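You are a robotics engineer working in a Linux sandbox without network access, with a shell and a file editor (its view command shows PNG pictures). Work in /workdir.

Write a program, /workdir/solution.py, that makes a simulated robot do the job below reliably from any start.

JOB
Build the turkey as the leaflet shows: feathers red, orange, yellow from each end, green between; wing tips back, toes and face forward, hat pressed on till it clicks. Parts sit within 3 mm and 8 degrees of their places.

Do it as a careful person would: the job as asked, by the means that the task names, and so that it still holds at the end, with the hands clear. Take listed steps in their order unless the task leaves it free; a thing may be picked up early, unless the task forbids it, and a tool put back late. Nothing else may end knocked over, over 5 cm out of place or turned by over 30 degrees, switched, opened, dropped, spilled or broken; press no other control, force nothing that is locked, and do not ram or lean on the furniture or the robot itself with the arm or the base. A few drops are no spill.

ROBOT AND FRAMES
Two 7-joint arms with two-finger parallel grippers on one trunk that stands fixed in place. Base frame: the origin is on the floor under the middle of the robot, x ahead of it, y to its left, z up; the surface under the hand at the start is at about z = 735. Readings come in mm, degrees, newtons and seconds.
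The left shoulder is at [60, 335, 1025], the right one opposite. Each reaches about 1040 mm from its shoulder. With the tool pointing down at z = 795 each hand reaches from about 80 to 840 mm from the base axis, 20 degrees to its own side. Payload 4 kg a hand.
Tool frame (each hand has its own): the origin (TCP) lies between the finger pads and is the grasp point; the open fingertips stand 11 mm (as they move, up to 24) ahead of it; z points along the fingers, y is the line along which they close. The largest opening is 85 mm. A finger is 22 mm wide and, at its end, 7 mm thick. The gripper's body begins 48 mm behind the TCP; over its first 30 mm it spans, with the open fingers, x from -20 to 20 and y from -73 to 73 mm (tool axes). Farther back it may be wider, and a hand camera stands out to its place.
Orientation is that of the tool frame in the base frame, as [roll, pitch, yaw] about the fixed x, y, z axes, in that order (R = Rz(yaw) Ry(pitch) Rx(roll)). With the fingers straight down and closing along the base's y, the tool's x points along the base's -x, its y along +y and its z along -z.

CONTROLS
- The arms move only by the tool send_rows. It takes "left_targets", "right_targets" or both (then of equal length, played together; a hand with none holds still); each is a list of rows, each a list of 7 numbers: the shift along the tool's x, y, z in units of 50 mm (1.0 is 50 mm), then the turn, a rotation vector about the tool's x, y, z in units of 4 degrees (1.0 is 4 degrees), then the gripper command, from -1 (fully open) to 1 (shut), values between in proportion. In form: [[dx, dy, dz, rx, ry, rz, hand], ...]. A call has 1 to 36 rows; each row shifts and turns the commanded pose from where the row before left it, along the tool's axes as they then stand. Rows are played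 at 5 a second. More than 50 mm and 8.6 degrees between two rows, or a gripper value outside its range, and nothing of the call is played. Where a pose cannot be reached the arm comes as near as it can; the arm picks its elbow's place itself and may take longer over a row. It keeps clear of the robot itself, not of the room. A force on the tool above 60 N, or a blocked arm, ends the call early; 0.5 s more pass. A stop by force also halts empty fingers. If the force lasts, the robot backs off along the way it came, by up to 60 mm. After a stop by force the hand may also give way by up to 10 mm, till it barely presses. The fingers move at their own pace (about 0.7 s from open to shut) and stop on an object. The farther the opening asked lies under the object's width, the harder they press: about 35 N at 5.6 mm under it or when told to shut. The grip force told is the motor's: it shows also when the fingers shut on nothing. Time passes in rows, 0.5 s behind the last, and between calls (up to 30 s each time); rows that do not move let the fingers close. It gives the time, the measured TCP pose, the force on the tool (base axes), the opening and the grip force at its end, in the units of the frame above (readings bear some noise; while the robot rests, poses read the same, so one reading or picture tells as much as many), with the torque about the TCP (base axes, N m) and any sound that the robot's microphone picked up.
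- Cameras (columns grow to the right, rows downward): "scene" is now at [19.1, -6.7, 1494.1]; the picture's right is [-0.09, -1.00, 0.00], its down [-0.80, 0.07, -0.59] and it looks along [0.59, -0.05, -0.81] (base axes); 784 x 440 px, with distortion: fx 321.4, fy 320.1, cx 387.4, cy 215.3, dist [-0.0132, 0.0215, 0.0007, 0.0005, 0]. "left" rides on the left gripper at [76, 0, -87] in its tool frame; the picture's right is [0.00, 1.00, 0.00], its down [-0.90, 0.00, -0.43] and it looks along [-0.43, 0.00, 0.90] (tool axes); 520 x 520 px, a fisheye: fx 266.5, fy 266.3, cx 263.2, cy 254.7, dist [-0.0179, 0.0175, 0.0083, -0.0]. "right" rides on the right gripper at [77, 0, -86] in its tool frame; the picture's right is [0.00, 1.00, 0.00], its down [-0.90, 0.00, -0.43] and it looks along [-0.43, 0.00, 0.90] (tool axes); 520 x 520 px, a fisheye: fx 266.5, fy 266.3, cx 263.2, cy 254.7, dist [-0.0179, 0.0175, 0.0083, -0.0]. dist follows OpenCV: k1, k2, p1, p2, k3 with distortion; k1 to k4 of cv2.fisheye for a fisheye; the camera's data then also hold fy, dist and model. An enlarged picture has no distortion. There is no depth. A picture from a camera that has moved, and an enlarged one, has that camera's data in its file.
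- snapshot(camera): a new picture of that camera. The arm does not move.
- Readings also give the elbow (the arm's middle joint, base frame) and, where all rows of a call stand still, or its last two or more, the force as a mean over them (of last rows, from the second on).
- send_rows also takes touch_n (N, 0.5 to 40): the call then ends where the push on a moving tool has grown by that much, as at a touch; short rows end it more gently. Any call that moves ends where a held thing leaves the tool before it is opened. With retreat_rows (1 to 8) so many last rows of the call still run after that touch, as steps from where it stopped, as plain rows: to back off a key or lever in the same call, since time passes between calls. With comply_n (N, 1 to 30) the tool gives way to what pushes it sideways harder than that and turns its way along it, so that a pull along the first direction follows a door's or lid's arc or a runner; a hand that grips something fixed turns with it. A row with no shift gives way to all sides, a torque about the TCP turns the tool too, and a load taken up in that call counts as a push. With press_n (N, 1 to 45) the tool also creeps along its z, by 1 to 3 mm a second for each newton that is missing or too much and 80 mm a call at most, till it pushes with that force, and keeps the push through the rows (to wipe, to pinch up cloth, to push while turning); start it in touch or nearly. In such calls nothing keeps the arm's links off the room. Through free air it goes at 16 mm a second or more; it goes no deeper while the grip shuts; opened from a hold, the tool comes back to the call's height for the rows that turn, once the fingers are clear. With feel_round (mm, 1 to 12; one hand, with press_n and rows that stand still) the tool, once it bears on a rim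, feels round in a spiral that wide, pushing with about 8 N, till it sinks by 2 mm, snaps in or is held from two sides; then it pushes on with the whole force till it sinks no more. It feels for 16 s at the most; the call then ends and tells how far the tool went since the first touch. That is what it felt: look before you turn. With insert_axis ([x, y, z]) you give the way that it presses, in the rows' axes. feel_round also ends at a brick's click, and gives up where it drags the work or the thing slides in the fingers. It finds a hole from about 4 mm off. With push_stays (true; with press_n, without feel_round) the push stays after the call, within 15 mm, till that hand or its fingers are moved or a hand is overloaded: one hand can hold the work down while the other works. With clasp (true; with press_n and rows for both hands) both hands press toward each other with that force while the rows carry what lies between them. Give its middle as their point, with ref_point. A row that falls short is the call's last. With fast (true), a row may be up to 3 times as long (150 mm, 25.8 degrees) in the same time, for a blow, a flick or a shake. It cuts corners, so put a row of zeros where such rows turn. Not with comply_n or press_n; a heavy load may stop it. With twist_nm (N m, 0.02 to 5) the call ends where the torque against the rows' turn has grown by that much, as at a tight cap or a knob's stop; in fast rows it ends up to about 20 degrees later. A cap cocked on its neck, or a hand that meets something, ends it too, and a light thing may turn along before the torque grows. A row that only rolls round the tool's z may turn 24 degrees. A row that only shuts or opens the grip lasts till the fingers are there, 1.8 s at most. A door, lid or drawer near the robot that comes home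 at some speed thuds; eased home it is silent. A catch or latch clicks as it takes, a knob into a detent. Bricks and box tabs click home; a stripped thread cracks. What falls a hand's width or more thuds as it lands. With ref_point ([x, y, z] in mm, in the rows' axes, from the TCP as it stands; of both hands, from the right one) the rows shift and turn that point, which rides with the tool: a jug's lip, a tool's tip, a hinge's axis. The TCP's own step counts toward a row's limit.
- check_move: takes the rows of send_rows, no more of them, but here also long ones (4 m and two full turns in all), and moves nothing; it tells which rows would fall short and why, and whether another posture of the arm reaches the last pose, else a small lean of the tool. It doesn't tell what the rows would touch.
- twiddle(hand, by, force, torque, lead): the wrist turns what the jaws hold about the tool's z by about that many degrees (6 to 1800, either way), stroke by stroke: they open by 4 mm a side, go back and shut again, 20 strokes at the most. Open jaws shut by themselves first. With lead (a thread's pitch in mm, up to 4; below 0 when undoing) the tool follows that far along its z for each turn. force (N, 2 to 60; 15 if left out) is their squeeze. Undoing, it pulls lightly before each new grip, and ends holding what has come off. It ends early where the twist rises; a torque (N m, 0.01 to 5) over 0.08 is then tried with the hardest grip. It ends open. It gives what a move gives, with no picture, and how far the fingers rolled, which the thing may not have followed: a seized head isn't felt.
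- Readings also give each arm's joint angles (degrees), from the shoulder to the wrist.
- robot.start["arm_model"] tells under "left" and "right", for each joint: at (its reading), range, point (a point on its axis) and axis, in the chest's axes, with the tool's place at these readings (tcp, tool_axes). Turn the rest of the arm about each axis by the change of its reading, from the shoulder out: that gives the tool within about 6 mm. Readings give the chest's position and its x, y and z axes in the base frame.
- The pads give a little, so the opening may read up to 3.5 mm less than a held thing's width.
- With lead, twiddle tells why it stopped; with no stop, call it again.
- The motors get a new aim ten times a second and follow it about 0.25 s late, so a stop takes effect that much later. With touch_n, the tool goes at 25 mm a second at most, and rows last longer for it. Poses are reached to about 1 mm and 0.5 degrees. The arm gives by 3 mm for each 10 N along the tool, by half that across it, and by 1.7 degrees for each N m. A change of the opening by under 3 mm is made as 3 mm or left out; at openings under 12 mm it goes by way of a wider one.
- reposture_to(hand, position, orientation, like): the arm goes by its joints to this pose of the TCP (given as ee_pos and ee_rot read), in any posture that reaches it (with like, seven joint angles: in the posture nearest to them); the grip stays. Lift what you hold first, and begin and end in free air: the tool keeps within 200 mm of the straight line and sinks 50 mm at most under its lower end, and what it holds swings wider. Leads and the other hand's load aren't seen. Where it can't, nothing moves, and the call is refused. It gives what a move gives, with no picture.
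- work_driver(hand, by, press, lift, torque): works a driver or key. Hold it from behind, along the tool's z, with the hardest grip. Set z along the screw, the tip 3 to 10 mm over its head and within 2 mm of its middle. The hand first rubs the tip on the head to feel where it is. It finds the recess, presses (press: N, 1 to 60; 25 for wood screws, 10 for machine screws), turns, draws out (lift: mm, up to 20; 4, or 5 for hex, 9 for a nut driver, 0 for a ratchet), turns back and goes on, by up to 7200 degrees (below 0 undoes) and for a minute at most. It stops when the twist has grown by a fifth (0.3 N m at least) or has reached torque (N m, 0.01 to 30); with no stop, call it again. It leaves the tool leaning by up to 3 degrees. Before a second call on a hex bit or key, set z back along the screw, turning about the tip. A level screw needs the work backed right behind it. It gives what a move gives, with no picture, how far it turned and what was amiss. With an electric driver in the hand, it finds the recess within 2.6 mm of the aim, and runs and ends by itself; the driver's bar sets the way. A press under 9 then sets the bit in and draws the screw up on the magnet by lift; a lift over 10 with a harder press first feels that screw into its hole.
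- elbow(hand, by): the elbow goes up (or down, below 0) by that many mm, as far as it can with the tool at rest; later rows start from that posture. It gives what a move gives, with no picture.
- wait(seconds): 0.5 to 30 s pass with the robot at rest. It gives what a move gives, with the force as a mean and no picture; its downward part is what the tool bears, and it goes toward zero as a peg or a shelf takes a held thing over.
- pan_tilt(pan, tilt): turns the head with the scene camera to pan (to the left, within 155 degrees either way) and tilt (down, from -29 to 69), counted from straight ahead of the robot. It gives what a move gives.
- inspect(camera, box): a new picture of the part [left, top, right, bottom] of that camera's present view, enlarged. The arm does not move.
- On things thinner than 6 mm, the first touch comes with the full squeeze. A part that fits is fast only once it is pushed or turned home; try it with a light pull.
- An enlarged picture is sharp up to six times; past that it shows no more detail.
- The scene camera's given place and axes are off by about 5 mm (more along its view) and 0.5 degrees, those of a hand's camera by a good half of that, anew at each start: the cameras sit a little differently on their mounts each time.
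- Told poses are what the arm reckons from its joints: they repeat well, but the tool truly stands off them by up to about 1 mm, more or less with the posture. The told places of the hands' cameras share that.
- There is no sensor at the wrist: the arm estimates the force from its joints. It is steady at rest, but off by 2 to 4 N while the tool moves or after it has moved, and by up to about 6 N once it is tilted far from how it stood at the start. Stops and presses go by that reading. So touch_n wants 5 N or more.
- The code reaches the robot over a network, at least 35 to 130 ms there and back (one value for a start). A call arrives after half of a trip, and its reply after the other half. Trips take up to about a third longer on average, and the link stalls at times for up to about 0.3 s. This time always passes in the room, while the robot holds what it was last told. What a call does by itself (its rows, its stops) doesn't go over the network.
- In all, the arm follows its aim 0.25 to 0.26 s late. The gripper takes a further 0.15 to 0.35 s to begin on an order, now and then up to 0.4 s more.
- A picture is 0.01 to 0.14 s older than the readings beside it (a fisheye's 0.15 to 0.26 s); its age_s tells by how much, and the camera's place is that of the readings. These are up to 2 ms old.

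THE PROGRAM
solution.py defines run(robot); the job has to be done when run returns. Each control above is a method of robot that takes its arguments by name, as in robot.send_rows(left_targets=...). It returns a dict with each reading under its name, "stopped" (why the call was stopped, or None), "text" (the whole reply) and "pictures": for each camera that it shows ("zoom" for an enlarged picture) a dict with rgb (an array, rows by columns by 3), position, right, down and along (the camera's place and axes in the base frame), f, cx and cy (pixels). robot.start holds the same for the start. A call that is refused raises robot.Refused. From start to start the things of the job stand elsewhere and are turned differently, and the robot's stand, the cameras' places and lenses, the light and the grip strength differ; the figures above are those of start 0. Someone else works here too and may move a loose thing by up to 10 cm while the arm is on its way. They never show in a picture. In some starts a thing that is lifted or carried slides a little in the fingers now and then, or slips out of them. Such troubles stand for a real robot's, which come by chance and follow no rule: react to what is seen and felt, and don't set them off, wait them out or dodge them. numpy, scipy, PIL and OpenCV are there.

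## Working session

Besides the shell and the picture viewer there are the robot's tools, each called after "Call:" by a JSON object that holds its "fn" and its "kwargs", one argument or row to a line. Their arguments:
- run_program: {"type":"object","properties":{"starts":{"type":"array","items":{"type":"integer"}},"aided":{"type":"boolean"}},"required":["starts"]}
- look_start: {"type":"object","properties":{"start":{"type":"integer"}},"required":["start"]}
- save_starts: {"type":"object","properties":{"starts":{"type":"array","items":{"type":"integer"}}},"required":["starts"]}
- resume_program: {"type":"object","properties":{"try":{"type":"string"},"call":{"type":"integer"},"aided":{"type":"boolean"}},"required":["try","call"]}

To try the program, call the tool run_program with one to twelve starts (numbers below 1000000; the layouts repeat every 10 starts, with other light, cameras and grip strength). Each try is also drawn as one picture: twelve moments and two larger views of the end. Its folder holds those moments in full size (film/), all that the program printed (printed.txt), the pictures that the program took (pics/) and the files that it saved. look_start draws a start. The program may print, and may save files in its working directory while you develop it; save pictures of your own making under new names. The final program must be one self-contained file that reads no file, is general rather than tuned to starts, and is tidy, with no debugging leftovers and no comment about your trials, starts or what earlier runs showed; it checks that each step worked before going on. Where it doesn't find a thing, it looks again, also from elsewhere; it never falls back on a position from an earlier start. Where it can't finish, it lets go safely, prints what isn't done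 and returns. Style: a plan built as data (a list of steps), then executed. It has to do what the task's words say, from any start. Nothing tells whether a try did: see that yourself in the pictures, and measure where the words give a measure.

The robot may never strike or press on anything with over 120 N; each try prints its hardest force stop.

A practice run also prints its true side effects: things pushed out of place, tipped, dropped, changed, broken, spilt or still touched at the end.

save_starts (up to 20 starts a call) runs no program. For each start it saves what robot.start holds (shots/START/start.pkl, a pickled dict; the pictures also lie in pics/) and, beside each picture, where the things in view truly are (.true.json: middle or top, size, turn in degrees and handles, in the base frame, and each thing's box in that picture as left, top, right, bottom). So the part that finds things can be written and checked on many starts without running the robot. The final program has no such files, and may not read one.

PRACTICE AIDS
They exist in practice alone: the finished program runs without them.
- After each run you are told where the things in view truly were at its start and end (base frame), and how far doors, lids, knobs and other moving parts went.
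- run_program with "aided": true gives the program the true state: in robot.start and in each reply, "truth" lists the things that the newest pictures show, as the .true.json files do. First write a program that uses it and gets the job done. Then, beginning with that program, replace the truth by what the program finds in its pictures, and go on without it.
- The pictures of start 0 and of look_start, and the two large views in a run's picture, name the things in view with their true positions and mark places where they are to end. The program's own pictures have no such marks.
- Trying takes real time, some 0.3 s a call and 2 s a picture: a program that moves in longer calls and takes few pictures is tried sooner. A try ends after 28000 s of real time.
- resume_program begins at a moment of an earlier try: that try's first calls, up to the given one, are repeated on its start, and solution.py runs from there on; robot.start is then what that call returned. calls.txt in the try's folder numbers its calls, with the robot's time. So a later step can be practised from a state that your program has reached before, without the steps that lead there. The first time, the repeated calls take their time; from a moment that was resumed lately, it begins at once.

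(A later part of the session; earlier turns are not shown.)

```bash
cd /workdir && wc -l src/*.py && ls dev runs | head -100 && cat dev/mk.sh
```

```text
    86 src/a_geometry.py
   158 src/b_mesh.py
   211 src/c_parts.py
   372 src/d_vision.py
   199 src/e_arm.py
   243 src/f_planning.py
    46 src/g_leaflet.py
   101 src/h_eyes.py
   205 src/i_bench.py
   222 src/j_crew.py
   405 src/k_builder.py
  2248 total
dev:
ba0.py
base.py
debug.py
ed.py
exp_collect.py
exp_probe.py
keep
kin0.py
lay0.pkl
lay1.pkl
lay2.pkl
lay3.pkl
lay4.pkl
lay5.pkl
lay6.pkl
lay7.pkl
lay8.pkl
lay9.pkl
lib.py
m.png
m2.png
mat0.pkl
mat1.pkl
mat2.pkl
mat3.pkl
mat4.pkl
mat5.pkl
mat6.pkl
mat7.pkl
mat8.pkl
mat9.pkl
mk.sh
mont.py
mount_r0.npy
rect.py
see.py
sf1.py
sf2.pkl
sf2.py
sf3.pkl
sf3.py
sf4.pkl
sf4.py
shapefit.py
showlog.py
sol017.py
src_v1
t_col.py
t_dbg.py
t_find.py
t_lay.py
t_pads.py
t_plan.py
t_wing.py

runs:
002_start1
003_start0
004_start0
005_start0
006_start0
007_start0
008_start0
008_start1
008_start2
008_start3
008_start4
008_start5
008_start6
008_start7
008_start8
008_start9
009_start0
010_start0
011_start0
012_start0
013_start0
014_start0
015_start1
015_start2
015_start3
016_start2
016_start4
017_start0
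017_start4
017_start5
017_start6
017_start7
018_start0
019_start0
020_start0
021_start0
#!/bin/bash
cd /workdir; cat src/*.py dev/debug.py $@ > solution.py; python -c "import ast;ast.parse(open('solution.py').read())"
```

```bash
cd /workdir && cat src/a_geometry.py src/b_mesh.py src/c_parts.py
```

```text
"""Builds the table turkey as its leaflet shows.

Every part is a small polygon model.  Parts are found by matching the models' edges to
camera pictures, carried over on paths that are checked against the arm's joints and the
things on the table, lined up with their places by eye, and pushed home by feel.
Lengths are in mm, angles in degrees; a pose is a 4 x 4 matrix.
"""
import contextlib
import functools
import itertools
import math
import re
from dataclasses import dataclass, field, replace

import cv2
import numpy as np
from scipy.spatial import ConvexHull, cKDTree
from scipy.spatial.transform import Rotation

# ----------------------------------------------------------------------------- poses

UP = np.array([0.0, 0.0, 1.0])


def shift(x=0.0, y=0.0, z=0.0):
    pose = np.eye(4)
    pose[:3, 3] = x, y, z
    return pose


def turn(x=0.0, y=0.0, z=0.0):
    """The rotation by a rotation vector in degrees."""
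    pose = np.eye(4)
    pose[:3, :3] = cv2.Rodrigues(np.radians(np.array([x, y, z], float)))[0]
    return pose


def nudge(vector):
    """The pose made of a shift and a rotation vector."""
    return shift(*vector[:3]) @ turn(*vector[3:])


def difference(start, end):
    """The nudge, in the axes of start, that leads to end."""
    step = inverse(start) @ end
    return np.r_[step[:3, 3], Rotation.from_matrix(step[:3, :3]).as_rotvec(degrees=True)]


def inverse(pose):
    back = np.eye(4)
    back[:3, :3] = pose[:3, :3].T
    back[:3, 3] = -pose[:3, :3].T @ pose[:3, 3]
    return back


def apply(pose, points):
    return np.asarray(points, float) @ pose[:3, :3].T + pose[:3, 3]


def placed(pose, position):
    """The pose's orientation at another position."""
    moved = pose.copy()
    moved[:3, 3] = position
    return moved


def tilt(pose):
    return math.degrees(math.acos(np.clip(pose[2, 2], -1, 1)))


def heading(pose):
    return math.degrees(math.atan2(pose[1, 0], pose[0, 0]))


def wrap(angle):
    return (angle + 180.0) % 360.0 - 180.0


def norm(vectors):
    return np.linalg.norm(vectors, axis=-1)


def unit(vectors):
    return vectors / np.maximum(norm(vectors), 1e-12)[..., None]


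# ----------------------------------------------------------------------------- polygon models

UNKNOWN = (math.nan,) * 3
COLOURS = {"mat": (172, 190, 160), "disc": (234, 211, 158), "wood": (210, 175, 115), "bark": (96, 72, 51),
           "brown": (127, 82, 55), "tan": (171, 122, 68), "cream": (223, 215, 180), "white": (220, 219, 206),
           "red": (170, 50, 38), "orange": (208, 106, 38), "yellow": (222, 182, 45), "green": (98, 128, 55),
           "black": (50, 48, 45), "steel": (120, 120, 115), "hole": (55, 31, 19), "shade": (130, 122, 99),
           "ochre": (110, 80, 15), "rust": (110, 45, 12), "any": UNKNOWN}
TONE_AXES = np.array([[1 / 3, 1 / 3, 1 / 3], [0.7, -0.7, 0.0], [0.25, 0.25, -0.5]], np.float32)


def tone_of(rgb):
    """Lightness, redness and yellowness on a log scale, where a change of light is a mere offset."""
    return np.log(np.asarray(rgb, np.float32) + 20) @ TONE_AXES.T


def triangulate(points, normal):
    """Cuts a plane polygon into triangles by clipping ears."""
    def left_of(a, b, c):
        return np.cross(points[b] - points[a], points[c] - points[a]) @ normal

    rest, triangles = list(range(len(points))), []
    while len(rest) > 3:
        for k in range(len(rest)):
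            a, b, c = rest[k - 2], rest[k - 1], rest[k]
            others = [i for i in rest if i not in (a, b, c)]
            covered = (left_of(a, b, others) > 0) & (left_of(b, c, others) > 0) & (left_of(c, a, others) > 0)
            if left_of(a, b, c) >= 0 and not covered.any():
                break
        triangles.append((a, b, c))
        rest.remove(b)
    return triangles + [tuple(rest)]


def loft(rings, colour):
    """A solid through a stack of polygons, each counter-clockwise seen from the next."""
    rings = np.array(rings, float)
    count, n = rings.shape[:2]
    faces = [[r * n + i, r * n + (i + 1) % n, (r + 1) * n + (i + 1) % n, (r + 1) * n + i]
             for r in range(count - 1) for i in range(n)]
    faces += [list(range(n - 1, -1, -1)), list(range((count - 1) * n, count * n))]
    return rings.reshape(-1, 3), faces, colour


def level(outline, z):
    return [(x, y, z) for x, y in outline]


def prism(outline, low, high, colour):
    return loft([level(outline, low), level(outline, high)], colour)


def patch(outline, z, colour):
    """A flat mark that faces up: a hole's mouth or paint."""
    return np.array(level(outline, z + 0.02)), [list(range(len(outline)))], colour


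def moved(piece, pose):
    return (apply(pose, piece[0]), *piece[1:])


def circle(radius, x=0.0, y=0.0, n=24):
    return [(x + radius * math.cos(a), y + radius * math.sin(a)) for a in np.arange(n) * 2 * math.pi / n]


def rectangle(width, depth, x=0.0, y=0.0):
    return [(x + i * width / 2, y + j * depth / 2) for i, j in ((-1, -1), (1, -1), (1, 1), (-1, 1))]


def mirrored(half):
    """A whole outline from its right half, given from the bottom up."""
    return list(half) + [(-x, y) for x, y in reversed(half) if x > 0]


def lathe(profile, colour, n=24):
    return loft([level(circle(radius, n=n), z) for radius, z in profile], colour)


def slab(outline, thickness, colour):
    """An outline in x and z, cut from a board."""
    return moved(prism(outline, -thickness / 2, thickness / 2, colour), turn(90))


def painted(outline, depth, colour):
    """A mark in x and z on the face at y = -depth."""
    return moved(patch(outline, depth, colour), turn(90))


def box(low, high, colour):
    (x, y, _), (width, depth, _) = np.add(low, high) / 2, np.subtract(high, low)
    return prism(rectangle(width, depth, x, y), low[2], high[2], colour)


def square_peg(width, depth, low, high, chamfer, colour):
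    tip = rectangle(width - 2 * chamfer, depth - 2 * chamfer)
    return loft([level(rectangle(width, depth), low), level(rectangle(width, depth), high - chamfer),
                 level(tip, high)], colour)


class Mesh:
    """Pieces joined into one rigid model, with the edges that can show in a picture."""

    def __init__(self, pieces):
        self.pieces, self.vertices = pieces, np.concatenate([piece[0] for piece in pieces])
        normals, colours, triangles, owners, edges, first = [], [], [], [], {}, 0
        for points, faces, colour in pieces:
            for face in faces:
                corners = points[face]
                normal = unit(np.cross(corners, np.roll(corners, -1, 0)).sum(0))
                index = [first + i for i in face]
                for triangle in triangulate(corners, normal):
                    triangles.append([index[i] for i in triangle])
                    owners.append(len(normals))
                for a, b in zip(index, index[1:] + index[:1]):
                    edges.setdefault((min(a, b), max(a, b)), []).append(len(normals))
                normals.append(normal)
                colours.append(colour)
            first += len(points)
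        self.normals, self.colours = np.array(normals), np.array(colours)
        self.tones = np.array([tone_of(COLOURS[colour]) for colour in colours])
        self.triangles, self.owners = np.array(triangles), np.array(owners)
        self.edges = np.array(list(edges))
        self.sides = np.array([(faces[0], faces[-1]) for faces in edges.values()])
        self.rims = self.sides[:, 0] == self.sides[:, 1]
        self.creases = (self.normals[self.sides[:, 0]] * self.normals[self.sides[:, 1]]).sum(1) < 0.6
        self.rough = (self.colours[self.sides] == "bark").any(1)
        low, high = self.vertices.min(0), self.vertices.max(0)
        self.middle, self.size = (low + high) / 2, high - low
        self.radius = norm(self.vertices - self.middle).max()

    def depths(self, eye, rays):
        """How far along each unit ray from the eye the model is first met, and on which face."""
        depth, face = np.full(len(rays), np.inf), np.zeros(len(rays), int)
        centre = self.middle - eye
        near = np.flatnonzero((rays @ centre) ** 2 > centre @ centre - self.radius ** 2)
        if len(near):
            corners = self.vertices[self.triangles] - eye
            offsets = (corners[:, 0] * self.normals[self.owners]).sum(1)
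            front = offsets < -1e-6
            corners, offsets, owners = corners[front], offsets[front], self.owners[front]
            walls = np.cross(corners, np.roll(corners, 1, 1))
            inside = np.all([rays[near] @ walls[:, k].T >= 0 for k in range(3)], 0)
            hits = np.where(inside, offsets / np.minimum(rays[near] @ self.normals[owners].T, -1e-12), np.inf)
            if len(owners):
                depth[near], face[near] = hits.min(1), owners[hits.argmin(1)]
        return depth, face

    def surface(self, spacing):
        """Points all over the model, about that far apart."""
        points = [self.vertices]
        for a, b, c in self.vertices[self.triangles]:
            n = math.ceil(max(norm(b - a), norm(c - a), norm(c - b)) / spacing * 1.5)
            u, v = (grid.ravel() / n for grid in np.mgrid[:n + 1, :n + 1])
            points.append((a + np.outer(u, b - a) + np.outer(v, c - a))[u + v <= 1.0001])
        points = np.concatenate(points)
        return points[np.unique(np.round(points / spacing), axis=0, return_index=True)[1]]


# ----------------------------------------------------------------------------- the kit
# Each part stands on z = 0 and faces -y, as it does in the finished turkey.

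LOG_TOP, PEG_X, PEG_Y, SLOT_Y, SLOT_DEPTH = 22.0, 17.0, -17.7, 46.3, 12.0
FAN_CENTRE, FAN_RADIUS, FAN_STEP, SOCKET_DEPTH = 52.0, 56.0, 22.0, 16.0
RACK_TOP, RACK_FLOOR = 21.0, 5.0
RACK_SLOTS = [(-44, -28), (0, -28), (44, -28), (-66, 28), (-22, 28), (22, 28), (66, 28)]
FEATHER_COLOURS = ["red", "orange", "yellow", "green", "yellow", "orange", "red"]
LEAFLET_SIZE, LEAFLET_LEAN = (422.0, 301.0), 30.0


def socket(index):
    """The axes of a socket of the tail block, with their origin in the middle of the fan."""
    return shift(z=FAN_CENTRE) @ turn(y=(3 - index) * FAN_STEP)


def log_pieces():
    peg = lathe([(4, LOG_TOP), (4, 64.8), (2.8, 66)], "wood", 16)
    return [prism(circle(84, n=36), 0, LOG_TOP, "bark"), patch(circle(80.4, n=60), LOG_TOP, "disc"),
            patch(rectangle(56.8, 24.8, y=SLOT_Y), LOG_TOP + 0.02, "hole"),
            moved(peg, shift(-PEG_X, PEG_Y)), moved(peg, shift(PEG_X, PEG_Y))]


def block_pieces():
    arc = [(FAN_RADIUS * math.sin(a), FAN_CENTRE + FAN_RADIUS * math.cos(a))
           for a in np.radians(np.linspace(88, 0, 17))]
    mouth = patch(rectangle(12.5, 6.5), FAN_RADIUS, "hole")
    return [slab(mirrored([(27, 0), (28, 1), (28, 14), (50, 33.5)] + arc), 24, "brown"),
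            *(moved(mouth, socket(index)) for index in range(7))]


def feather_pieces(colour):
    half = [(5.2, 0), (6, 1), (6, 20), (10.5, 38.5), (13, 54), (13.9, 66), (12.4, 77), (8, 88), (0, 96)]
    return [slab(mirrored(half), 6, colour)]


def rack_pieces():
    return [prism(rectangle(175, 91), 0, RACK_TOP, "wood")]


def full_rack_pieces():
    feather, = feather_pieces("orange")
    return rack_pieces() + [moved(feather, shift(x, y, RACK_FLOOR)) for x, y in RACK_SLOTS]


def foot_pieces():
    half = [(0, -35.4), (0.8, -35), (5, -25.1), (13.2, -30.3), (13.9, -29.5), (11, -8), (11, 5), (6, 11)]
    return [prism(mirrored(half), 0, 10, "orange"), patch(circle(4.6), 10, "rust"),
            moved(patch(circle(4.6), 0, "rust"), turn(180))]


def bead_pieces():
    profile = [(8.55, 0), (10, 2), (11.05, 5), (11.05, 13), (10, 16), (8.55, 18)]
    return [lathe(profile, "yellow"), patch(circle(4.6), 18, "ochre"),
            moved(patch(circle(4.6), 0, "ochre"), turn(180))]


def body_pieces():
    side_peg = square_peg(8, 8, 29, 44, 1.2, "wood")
    belly = [(18.2 * x, 26.6 + 20.4 * z) for x, z in circle(1, n=32)]
    return [slab(mirrored([(25.5, 0), (29, 7), (29, 41.5), (24.9, 50.2), (16.8, 56)]), 36, "brown"),
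            square_peg(12, 12, 56, 78, 1.2, "wood"), painted(belly, 18.1, "cream"),
            *(moved(side_peg, shift(z=30) @ turn(y=angle)) for angle in (-90, 90))]


def wing_pieces():
    outline = [(-8, 0), (24, 0), (38, 8.7), (38.6, 10), (30.5, 13), (34.9, 19), (35, 20.1), (24, 22),
               (25.6, 26.8), (25.7, 28.1), (4, 33), (-9, 31), (-15, 23), (-15, 10)]
    hole = painted(rectangle(8.9, 8.9, y=18), 6, "shade")
    return [moved(piece, turn(z=90)) for piece in (slab(outline, 12, "cream"), hole, moved(hole, turn(z=180)))]


def collar_pieces():
    scallop = [(16 + 6.2 * math.cos(a), 6.2 * math.sin(a)) for a in np.radians([-57, -28.5, 0, 28.5])]
    outline = np.concatenate([apply(turn(z=30 * k), level(scallop, 0))[:, :2] for k in range(12)])
    return [prism(outline, 0, 8, "white"), patch(rectangle(13, 13), 8, "shade"),
            moved(patch(rectangle(13, 13), 0, "shade"), turn(180))]


def head_pieces():
    half = [(13, 0), (13, 21.1), (16, 24.7), (18.6, 30), (19, 36.4), (18, 41.4), (15.1, 46.9), (10.3, 51)]
    beak = loft([level(circle(5, y=31, n=4), 13), level(circle(1, y=31, n=4), 23.7)], "yellow")
    eyes = [painted(circle(radius, x, 40.25, 16), depth, colour) for x in (-7.5, 7.5)
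            for radius, depth, colour in ((4.77, 13.5, "white"), (2.4, 13.8, "black"))]
    return [slab(mirrored(half), 26, "tan"), lathe([(3, 51), (3, 58.8), (1.8, 60)], "wood", 16),
            moved(beak, turn(90)), *eyes]


def hat_pieces():
    return [lathe([(20, 0), (20, 3.5)], "black"), lathe([(13, 3.5), (13, 10)], "orange"),
            lathe([(12.95, 10), (11.5, 28)], "black")]


def leaflet_pieces():
    width, height = LEAFLET_SIZE
    return [moved(box((-width / 2, 0, 0), (width / 2, 2, height), "white"), turn(-LEAFLET_LEAN))]


def spun(count, flip=None):
    """The poses that leave a shape as it was: turns about z, and each of them turned over."""
    turns = [turn(z=360 * k / count) for k in range(count)]
    return turns + ([pose @ shift(z=flip) @ turn(y=180) for pose in turns] if flip else [])


@dataclass
class Pinch:
    """A line through two opposite faces of a part, and how far the fingertips may reach past it, best first."""
    centre: tuple
    axis: tuple
    width: float
    bites: tuple
    cost: float = 0.0
    angles: tuple = tuple(range(0, 360, 5))
    offsets: tuple = (0, -7, 7)


@dataclass(eq=False)
class Kind:
    """A sort of thing. Its pinches serve to build it in, its spares only to get it up when it lies otherwise."""
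    name: str
    mesh: Mesh
    colour: str
    pinches: list = field(default_factory=list)
    spares: list = field(default_factory=list)
    twins: list = field(default_factory=lambda: spun(1))
    has_face: bool = False

    def cloud(self):
        return self.mesh.surface(min(2.0 + self.mesh.radius / 40, 8.0))

    def rests(self):
        """The ways in which it can lie on a table, each with the tilt that would topple it; upright first."""
        centre, found, rests = self.cloud.mean(0), [], []
        for plane in np.unique(ConvexHull(self.mesh.vertices).equations.round(4), axis=0):
            pose = np.eye(4)
            pose[:3, :3] = Rotation.align_vectors([-UP], [plane[:3]])[0].as_matrix()
            foot = apply(pose, self.mesh.vertices[self.mesh.vertices @ plane[:3] + plane[3] > -0.1] - centre)
            margin = cv2.pointPolygonTest(cv2.convexHull(foot[:, :2].astype(np.float32)), (0, 0), True)
            found.append((pose, math.degrees(math.atan2(margin, -foot[0, 2]))))
        for pose, firmness in sorted(found, key=lambda rest: (tilt(rest[0]) > 1, -rest[1])):
            if firmness > 0 and all((other @ twin)[2] @ pose[2] < 0.95 for other, _ in rests for twin in self.twins):
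                rests.append((pose, firmness))
        return rests

    def nearest(self, pose, like):
        """Of the poses that look the same as this one, the one that is turned most like another."""
        poses = pose @ np.array(self.twins)
        return poses[(poses[:, :3, :3] * like[:3, :3]).sum((1, 2)).argmax()]


X, Y, Z = np.eye(3)
LOG = Kind("log slice", Mesh(log_pieces()), "disc", [Pinch((0, PEG_Y, 50), X, 42, (24,))])
BLOCK = Kind("tail block", Mesh(block_pieces()), "brown", [Pinch((0, 0, 84), Y, 24, (18,))],
             [Pinch((0, 0, 7), X, 56, (10, 6)), Pinch((0, 0, 24), Y, 24, (16,)), Pinch((32, 0, 52), Y, 24, (16,))],
             spun(2))
FEATHERS = {colour: Kind(f"{colour} feather", Mesh(feather_pieces(colour)), colour,
                         [Pinch((0, 0, 68), Y, 6, (14, 8)), Pinch((0, 0, 76), Y, 6, (12, 7), 0.7)],
                         [Pinch((0, 0, 8), X, 12, (1.5, 0)), Pinch((0, 0, 64), X, 27.8, (1.5, 0), 1),
                          Pinch((0, 0, 12), Y, 6, (6,)), Pinch((0, 0, 42), Y, 6, (8,))], spun(2))
            for colour in ("red", "orange", "yellow", "green")}
FOOT = Kind("foot", Mesh(foot_pieces()), "orange",
            [Pinch((0, 2, 5), X, 22, (2.5, 1)), Pinch((0, -12.2, 5), Y, 46.4, (2.5, 1), 2)],
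            [Pinch((0, -22, 5), Z, 10, (6,)), Pinch((0, -27, 5), X, 27.8, (2.5, 1))], spun(1, flip=10))
BEAD = Kind("bead", Mesh(bead_pieces()), "yellow", [Pinch((0, 0, 9), X, 22.1, (5, 2, 0))],
            [Pinch((0, 0, 12), X, 22.1, (1,)), Pinch((0, 0, 9), Z, 18, (5,))], spun(24, flip=18))
BODY = Kind("body", Mesh(body_pieces()), "brown",
            [Pinch((0, 0, 67), X, 12, (9, 5)), Pinch((0, 0, 67), Y, 12, (9, 5), 0.5),
             Pinch((0, 0, 40), Y, 36, (14,))],
            [Pinch((0, 0, 13), X, 58, (10, 5)), Pinch((0, 0, 20), Y, 36, (14,))], has_face=True)
WING = Kind("wing", Mesh(wing_pieces()), "cream",
            [Pinch((0, 8, 18), X, 12, (10,)), Pinch((0, 36.5, 14), X, 12, (0,), angles=(10,), offsets=(0,))],
            [Pinch((0, 11.8, 13), Y, 53.6, (4, 1, -2)), Pinch((0, 4, 16.5), Z, 33, (4, 2))])
COLLAR = Kind("collar", Mesh(collar_pieces()), "white",
              [Pinch((0, 0, 4), apply(turn(z=angle), X), 43.3, (2, 1)) for angle in (15, 45, 75)],
              [Pinch((16, 0, 4), Z, 8, (4,)), Pinch((11, 11, 4), Z, 8, (4,))], spun(4, flip=8))
HEAD = Kind("head", Mesh(head_pieces()), "tan", [Pinch((0, 0, 34), X, 38, (10, 6))],
            [Pinch((0, 0, 10), X, 26, (8, 4)), Pinch((0, 0, 13), Y, 26, (8, 4))], has_face=True)
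HAT = Kind("hat", Mesh(hat_pieces()), "black", [Pinch((0, 0, 8), X, 26, (3, 1))],
           [Pinch((0, 0, 2), X, 40, (6, 3)), Pinch((0, 0, 17), X, 25.5, (4, 0))], spun(24))
RACK = Kind("rack", Mesh(rack_pieces()), "wood")
FULL_RACK = Kind("rack", Mesh(full_rack_pieces()), "wood")
LEAFLET = Kind("leaflet", Mesh(leaflet_pieces()), "white")


@dataclass(eq=False)
class Thing:
    kind: Kind
    pose: np.ndarray

    @property
    def middle(self):
        return apply(self.pose, self.kind.mesh.middle)

    @property
    def cloud(self):
        return apply(self.pose, self.kind.cloud)

    @property
    def upright(self):
        return min(tilt(self.pose @ twin) for twin in self.kind.twins) < 3


def joined(things):
    """The things as one, with the pose of the first."""
    first = things[0]
    pieces = [moved(piece, inverse(first.pose) @ thing.pose) for thing in things for piece in thing.kind.mesh.pieces]
    return Thing(Kind(first.kind.name, Mesh(pieces), first.kind.colour), first.pose)
```

```bash
cd /workdir && cat src/d_vision.py
```

```text
# ----------------------------------------------------------------------------- matching models to pictures

MAT = tone_of(COLOURS["mat"])
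HUE_WEIGHT = np.array([1.0, 3.0, 2.0], np.float32)
SEARCH = 13


@dataclass(eq=False)
class View:
    """A picture without distortion; spread tells how far its camera may be from the given pose."""
    tones: np.ndarray
    pose: np.ndarray
    f: float
    centre: np.ndarray
    spread: tuple = (0.01,) * 6

    @property
    def eye(self):
        return self.pose[:3, 3]

    def project(self, points):
        local = apply(inverse(self.pose), points)
        return local[..., :2] / np.maximum(local[..., 2:], 1.0) * self.f + self.centre

    def rays(self, pixels):
        flat = (np.asarray(pixels) - self.centre) / self.f
        return unit(np.concatenate([flat, np.ones_like(flat[..., :1])], -1)) @ self.pose[:3, :3].T

    def at_height(self, pixels, z):
        rays = self.rays(pixels)
        return self.eye + rays * (z - self.eye[2]) / np.minimum(rays[..., 2:], -0.05)

    def scale_at(self, point):
        return self.f / max(apply(inverse(self.pose), point)[2], 40.0)

    def shows(self, pixels, margin=3):
        return ((pixels > margin) & (pixels < np.array(self.tones.shape[1::-1]) - 1 - margin)).all(-1)

    def grid(self, stride=1):
        return np.stack(np.meshgrid(*(np.arange(0.0, n, stride) for n in self.tones.shape[1::-1])), -1)

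    def read(self, pixels):
        grid = np.asarray(pixels, np.float32).reshape(-1, pixels.shape[-2], 2)
        tones = cv2.remap(self.tones, grid, None, cv2.INTER_LINEAR, borderMode=cv2.BORDER_REPLICATE)
        return tones.reshape(*pixels.shape[:-1], -1)

    def around(self, point, radius, scale):
        """The part of the picture round a point, at no more than that many pixels per mm."""
        size = np.array(self.tones.shape[1::-1])
        middle, half = self.project(point), 1.3 * radius * self.scale_at(point)
        low = np.clip(middle - half, 0, size - 16).astype(int)
        high = np.clip(middle + half, low + 16, size).astype(int)
        factor = min(scale / self.scale_at(point), 1.0)
        factor = max(factor, 4 / (high - low).min())
        tones = cv2.resize(self.tones[low[1]:high[1], low[0]:high[0]], None, fx=factor, fy=factor,
                           interpolation=cv2.INTER_AREA)
        return View(cv2.GaussianBlur(tones, (0, 0), 0.8), self.pose, self.f * factor,
                    (self.centre - low + 0.5) * factor - 0.5, self.spread)


def trace(eye, rays, scene):
    """What should show along these rays: its depth, which thing of the scene it is, and its tone."""
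    depth, owner, tones = np.full(len(rays), np.inf), np.full(len(rays), -1), np.tile(MAT, (len(rays), 1))
    for index, thing in enumerate(scene):
        mesh, axes = thing.kind.mesh, thing.pose[:3, :3]
        met, face = mesh.depths((eye - thing.pose[:3, 3]) @ axes, rays @ axes)
        nearer = met < depth
        if nearer.any():
            depth[nearer], owner[nearer], tones[nearer] = met[nearer], index, mesh.tones[face[nearer]]
            tones[nearer, 0] -= 0.3 * (1 - np.maximum(mesh.normals[face[nearer]] @ axes[2], -0.5))
    return depth, owner, tones


def cast(view, pixels, scene):
    return trace(view.eye, view.rays(pixels), scene)


@dataclass
class Edges:
    """Points on the edges of a thing that a view should show, and the change of tone across each."""
    points: np.ndarray
    pixels: np.ndarray
    normals: np.ndarray
    contrast: np.ndarray
    weights: np.ndarray


def edges_of(thing, view, scene, most=260):
    mesh = thing.kind.mesh
    ends = mesh.vertices[mesh.edges]
    facing = ((apply(inverse(thing.pose), view.eye) - ends[:, :1]) * mesh.normals[mesh.sides]).sum(2) > 0
    shown = (facing[:, 0] != facing[:, 1]) | (facing.all(1) & (mesh.rims | mesh.creases))
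    ends = apply(thing.pose, ends[shown])
    spans = np.diff(view.project(ends), axis=1)[:, 0]
    lengths = np.minimum(norm(spans), 1500.0)
    marks = np.arange(1.0, lengths.sum(), 2.0)
    edge = np.searchsorted(np.cumsum(lengths), marks)
    share = (np.cumsum(lengths)[edge] - marks) / lengths[edge]
    points = ends[edge, 1] + (ends[edge, 0] - ends[edge, 1]) * share[:, None]
    chosen = np.flatnonzero(view.shows(view.project(points)))
    stride = math.ceil(len(chosen) / most) or 1
    points, edge = points[chosen[::stride]], edge[chosen[::stride]]
    pixels, normals = view.project(points), unit(spans[edge])[:, ::-1] * (-1, 1)
    depth, _, tones = cast(view, np.concatenate([pixels, pixels + 1.5 * normals, pixels - 1.5 * normals]), scene)
    _, ahead, behind = np.split(tones, 3)
    contrast = np.nan_to_num(ahead - behind) * HUE_WEIGHT
    weights = np.clip(norm(contrast) / 0.3, 0.3, 1.0) * np.where(mesh.rough[shown][edge], 0.1, 1.0)
    weights *= 2.0 * stride / view.scale_at(thing.middle)
    free = depth[:len(points)] > norm(points - view.eye) - 0.6
    return Edges(points[free], pixels[free], normals[free], contrast[free], weights[free])


def edge_peaks(edges, view, reach):
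    """Looks across each edge for steps of tone: where they lie, in pixels, and how well they suit."""
    steps = np.arange(-reach - 3.0, reach + 4)
    across = edges.pixels[:, None] + steps[:, None] * edges.normals[:, None]
    along = edges.normals[:, None, ::-1] * (-1.5, 1.5)
    line = (view.read(across - along) + view.read(across) + view.read(across + along)) / 3
    slope = norm(line[:, 3:-1] - line[:, 1:-3])
    before, peak, after = slope[:, :-2], slope[:, 1:-1], slope[:, 2:]
    places = steps[3:-3] + 0.5 * (before - after) / np.minimum(before - 2 * peak + after, -1e-6)
    change = (line[:, 5:-1] - line[:, 1:-5]) * HUE_WEIGHT
    expected = np.repeat(edges.contrast[:, None], change.shape[1], 1)
    expected[..., 0] += np.clip(change[..., 0] - expected[..., 0], -0.25, 0.25)
    agreement = np.maximum((unit(change) * unit(expected)).sum(2), 0)
    suits = agreement ** 3 * np.minimum(norm(change) / (0.3 * norm(expected) + 1e-6), 1)
    found = (peak > before) & (peak >= after) & view.shows(across[:, 3:-3], 1)
    return np.where(found, places, 0), np.where(found, suits * peak ** 2 / (peak ** 2 + 0.04 ** 2), 0)


@dataclass(eq=False)
class Play:
    """Things that may be off together, by about spread: mm along and degrees about the frame's axes."""
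    things: list
    frame: np.ndarray
    spread: tuple


def levers(frame, points, gradients):
    """How the pixels across the edges follow a nudge of a frame that carries the points."""
    gradients = gradients @ frame[:3, :3]
    return np.c_[gradients, np.radians(np.cross(apply(inverse(frame), points), gradients))]


def fit(views, plays, scene, reaches=(8.0, 3.0, 1.2)):
    """Moves things and cameras till the edges of the models lie on those of the pictures."""
    things = list(dict.fromkeys(thing for play in plays for thing in play.things))
    stiffness = np.concatenate([item.spread for item in plays + views]) ** -2.0
    total = np.zeros(len(stiffness))
    for reach in reaches:
        rows = []
        for (index, whole), thing in itertools.product(enumerate(views, len(plays)), things):
            view = whole.around(thing.middle, thing.kind.mesh.radius + 2 * reach, (SEARCH - 2) / reach)
            edges = edges_of(thing, view, scene)
            if not len(edges.points):
                continue
            local = apply(inverse(view.pose), edges.points)
            gradients = np.c_[edges.normals, -(edges.normals * local[:, :2]).sum(1) / local[:, 2]]
            gradients = gradients * view.f / local[:, 2:] @ view.pose[:3, :3].T
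            slopes = np.zeros((len(local), len(total) // 6, 6))
            slopes[:, index] = -levers(view.pose, edges.points, gradients)
            for k, play in enumerate(plays):
                if thing in play.things:
                    slopes[:, k] = levers(play.frame, edges.points, gradients)
            scale = view.scale_at(thing.middle)
            rows.append((slopes.reshape(len(local), -1), *edge_peaks(edges, view, SEARCH), edges.weights / 6,
                         np.full(len(local), min(reach * scale, SEARCH)),
                         np.full(len(local), math.hypot(0.35, 0.12 * scale))))
        if not rows:
            return
        slopes, places, suits, weights, radii, noise = (np.concatenate(column) for column in zip(*rows))
        step = np.zeros(len(total))
        for narrowing in np.geomspace(0.6, 0.15, 12):
            width = np.maximum(radii * narrowing, 0.8)
            pulls = suits * np.exp(-0.5 * ((places - (slopes @ step)[:, None]) / width[:, None]) ** 2)
            trust = weights / (pulls.sum(1) + 0.15) / (noise ** 2 + (0.2 * width) ** 2)
            step = np.linalg.solve(slopes.T * (trust * pulls.sum(1)) @ slopes + np.diag(stiffness),
                                   slopes.T @ (trust * (pulls * places).sum(1)) - stiffness * total)
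        total += step
        for play, vector in zip(plays, step.reshape(-1, 6)):
            motion = play.frame @ nudge(vector) @ np.linalg.inv(play.frame)
            play.frame = motion @ play.frame
            for thing in play.things:
                thing.pose = motion @ thing.pose
        for view, vector in zip(views, step.reshape(-1, 6)[len(plays):]):
            view.pose = view.pose @ nudge(vector)


def evidence(thing, views, scene, slack=0.6):
    """How many mm of the thing's edges the pictures confirm, and how many they should show."""
    confirmed = expected = 0.0
    for whole in views:
        view = whole.around(thing.middle, thing.kind.mesh.radius + 5, 2 / slack)
        edges = edges_of(thing, view, scene)
        if len(edges.points):
            places, suits = edge_peaks(edges, view, 4)
            width = max(slack * view.scale_at(thing.middle), 1.0)
            confirmed += edges.weights @ (suits * np.exp(-0.5 * (places / width) ** 2)).max(1)
            expected += edges.weights.sum()
    return confirmed, expected


def support(thing, views, scene, slack=0.6):
    """The share of the thing's visible edges that the pictures confirm."""
    confirmed, expected = evidence(thing, views, scene, slack)
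    return confirmed / (expected + 8)


def steady(views):
    return [replace(view, spread=(0.01,) * 6) for view in views]


def refit(thing, views, scene, frame, spread):
    """Fits a thing anew from starts all round its pose; moves it, and says so, if one turns out clearly better."""
    first, kick = thing.pose, 1.2 * np.diag(spread)[np.array(spread) > 2]
    results = [(support(thing, views, scene) + 0.05, first)]
    for start in np.r_[np.zeros((1, 6)), kick, -kick]:
        thing.pose = frame @ nudge(start) @ inverse(frame) @ first
        fit(steady(views), [Play([thing], frame @ nudge(start), spread)], scene, (6, 3, 1.2))
        results.append((support(thing, views, scene), thing.pose))
    thing.pose = max(results, key=lambda result: result[0])[1]
    return thing.pose is not first


def likeness(tones, expected):
    """How well tones, taken relative to the mat's, suit the expected ones."""
    tolerance = np.array([0.3, 0.05, 0.05]) + np.array([0.15, 0.2, 0.2]) * abs(expected)
    return np.exp(-0.5 * (((tones - expected) / tolerance) ** 2).sum(-1))


def bareness(tones):
    """How much tones, taken relative to the mat's, look like the mat in light or shade."""
    return np.exp(-0.5 * ((tones[..., 0] / 0.45) ** 2 + (np.maximum(tones[..., 1], 0) / 0.035) ** 2
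                          + (tones[..., 2] / 0.12) ** 2))


def colouring(thing, whole, scene):
    """How well the picture's colours suit the thing's faces."""
    view = whole.around(thing.middle, thing.kind.mesh.radius, 30 / thing.kind.mesh.radius)
    pixels = view.grid(2).reshape(-1, 2)
    _, owner, tones = cast(view, pixels, scene)
    own = (owner == scene.index(thing)) & ~np.isnan(tones[:, 0])
    if own.sum() < 8 or own.all():
        return 0.0
    misfit = view.read(pixels) - tones
    light = np.nanmedian(misfit[owner < 0] if (owner < 0).sum() > 20 else misfit, 0)
    seen, expected = tones[own] + misfit[own] - light - MAT, tones[own] - MAT
    in_glare = expected * (1, 0.7, 0.7) + (0.25, 0, 0)
    return np.maximum(likeness(seen, expected), 0.7 * likeness(seen, in_glare)).mean()


def standing(kind, rest, yaw, middle, table):
    """The pose of a part that lies on the table that way up, with its middle over that point."""
    pose = turn(z=yaw) @ rest
    corners = apply(pose, kind.mesh.vertices)
    return placed(pose, np.r_[middle[:2] - apply(pose, kind.mesh.middle)[:2], table - corners[:, 2].min()])


def proposals(kind, whole, poses, scene, reach):
    """Slides the model over the picture from each of the poses; gives the best poses first."""
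    middle = apply(poses[0], kind.mesh.middle)
    view = whole.around(middle, kind.mesh.radius + reach, max(26 / kind.mesh.radius, 0.3))
    slopes = np.stack(np.gradient(cv2.GaussianBlur(view.tones * HUE_WEIGHT, (0, 0), 1.0), axis=(1, 0)), -2)
    slopes = slopes.reshape(*slopes.shape[:2], 6)
    span = math.ceil(reach * view.scale_at(middle))
    slopes = np.pad(slopes / (norm(slopes)[..., None] + 0.04), ((span, span), (span, span), (0, 0)))
    windows = np.lib.stride_tricks.sliding_window_view(slopes.astype(np.float32), (2 * span + 1,) * 2, (0, 1))
    results = []
    for pose in poses:
        thing = Thing(kind, pose)
        edges = edges_of(thing, view, scene + [thing], 120)
        sure = edges.contrast / np.maximum(norm(edges.contrast), 0.25)[:, None] * edges.weights[:, None]
        wanted = (edges.normals[:, :, None] * sure[:, None]).reshape(-1, 6)
        columns, rows = np.round(edges.pixels).astype(int).T
        scores = np.tensordot(wanted.astype(np.float32), windows[rows, columns], 2)
        offset = np.array(np.unravel_index(scores.argmax(), scores.shape))[::-1] - span
        spot = view.at_height(view.project(thing.middle) + offset, thing.middle[2])
        results.append((scores.max() / (norm(wanted).sum() + 0.3 * kind.mesh.radius),
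                        shift(*(spot - thing.middle)) @ pose))
    return [pose for _, pose in sorted(results, key=lambda result: -result[0])]


def gap(kind, pose, other):
    """The distance and the angle between two poses of a part, not counting its symmetries."""
    step = difference(pose, kind.nearest(other, pose))
    return norm(step[:3]), norm(step[3:])


def recognise(kind, views, poses, scene, reach, tries=4, may_lean=False):
    """The best match for a part near the given poses, and its rating between 0 and 1."""
    def rated(thing):
        things = scene + [thing]
        colours = np.mean([colouring(thing, view, things) for view in views])
        return support(thing, views, things, 0.8) * colours ** 0.5, thing

    starts, results, views = [], [], steady(views)
    for pose in proposals(kind, views[0], poses, scene, reach):
        if len(starts) < tries and all(max(gap(kind, pose, other)) > 25 for other in starts):
            starts.append(pose)
    reaches = min(kind.mesh.radius / 5, 12.0), 3.0, 1.5
    for pose in starts:
        thing = Thing(kind, pose)
        fit(views, [Play([thing], shift(*thing.middle), (5, 5, 0.1, 0.1, 0.1, 10))], scene + [thing], reaches)
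        if kind.has_face and faces_away(thing, views, scene + [thing]):
            thing.pose = thing.pose @ turn(z=180)
        results.append(rated(thing))
        if may_lean:
            thing = Thing(kind, thing.pose)
            fit(views, [Play([thing], shift(*thing.middle), (6, 6, 6, 12, 12, 12))], scene + [thing], (10, 6, 3, 1.5))
            results.append((rated(thing)[0] - 0.06, thing))
    return max(results, key=lambda result: result[0])


def faces_away(thing, views, scene):
    """Whether the pale marks of a thing's face show where its back should be, or not where they should."""
    turned = [Thing(item.kind, item.pose @ turn(z=180)) if item is thing else item for item in scene]
    votes = 0.0
    for whole in views:
        view = whole.around(thing.middle, thing.kind.mesh.radius, 1.5)
        pixels = view.grid().reshape(-1, 2)
        (_, owner, tones), (_, other_owner, other_tones) = (cast(view, pixels, things) for things in (scene, turned))
        own = (owner == scene.index(thing)) & (owner == other_owner)
        misfit, change = (view.tones.reshape(-1, 3) - tones)[own, 1], (other_tones - tones)[own, 1]
        if (abs(change) < 0.02).any():
            misfit -= np.median(misfit[abs(change) < 0.02])
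            votes += change @ (misfit - 0.5 * change - 0.15 * abs(change))
    return votes > 0.2


def sightings(kind, view, scene, table, allowed, most, on_things=False):
    """Spots where the picture has a blot of the part's colour that no known thing explains, best first."""
    middle = view.at_height(np.array(view.tones.shape[1::-1]) / 2, table)
    small = view.around(middle, 1e4, 7 / min(kind.mesh.radius, 30))
    radius, pixels = kind.mesh.radius * small.scale_at(middle), small.grid()
    depth, _, expected = (column.reshape(*pixels.shape[:2], -1) for column in cast(small, pixels.reshape(-1, 2), scene))
    ground = np.where(np.isfinite(depth), small.eye + small.rays(pixels) * np.minimum(depth, 1e4),
                      small.at_height(pixels, table))
    clear = cv2.dilate(np.isfinite(depth).astype(np.uint8), None) == 0
    open_ground = clear & allowed(ground)
    if not open_ground.any():
        return []
    mat = overall = np.median(small.tones[open_ground], 0)
    for _ in range(2):
        bare = (bareness(small.tones - mat) * open_ground)[..., None]
        sums = cv2.GaussianBlur(np.dstack([small.tones * bare, bare]), (0, 0), 14)
        mat = (sums[..., :3] + 0.01 * overall) / (sums[..., 3:] + 0.01)
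    strange = (1 - bareness(small.tones - mat)) * allowed(ground)
    explained = cv2.dilate(np.nan_to_num(likeness(small.tones - mat, expected - MAT), nan=1.0), None)
    strange *= np.where(clear, 1.0, on_things * (1 - explained) ** 3 * (ground[..., 2] < table + 150))
    colour = strange * likeness(small.tones - mat, tone_of(COLOURS[kind.colour]) - MAT - (0.1, 0, 0))
    heat = cv2.GaussianBlur(colour, (0, 0), 0.4 * radius) - cv2.GaussianBlur(colour, (0, 0), radius)
    peaks = (heat == cv2.dilate(heat, np.ones((int(radius) | 1,) * 2))) & (heat > 0.01)
    return ground[peaks][np.argsort(-heat[peaks])[:most]]


def mat_outline(view, table):
    """The corners of the green mat that lies in front of the robot."""
    ahead = np.array([(x, y, table) for x in range(350, 700, 10) for y in range(-400, 150, 10)], float)
    mat = np.median(view.read(view.project(ahead)), 0)
    mask = (bareness(cv2.GaussianBlur(view.tones, (0, 0), 1.5) - mat) > 0.3).astype(np.uint8)
    mask = cv2.morphologyEx(mask, cv2.MORPH_OPEN, np.ones((7, 7), np.uint8))
    border = max(cv2.findContours(mask, cv2.RETR_EXTERNAL, cv2.CHAIN_APPROX_NONE)[0], key=cv2.contourArea)
    return cv2.boxPoints(cv2.minAreaRect(view.at_height(border[:, 0], table)[:, :2].astype(np.float32)))


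def inside_by(corners, points):
    """How far points lie inside a convex outline, seen from above."""
    inward = unit(np.roll(corners, -1, 0) - corners)[:, ::-1] * (-1, 1)
    inward *= np.sign(inward[0] @ (corners.mean(0) - corners[0]))
    return ((np.asarray(points)[..., None, :2] - corners) * inward).sum(-1).min(-1)
```

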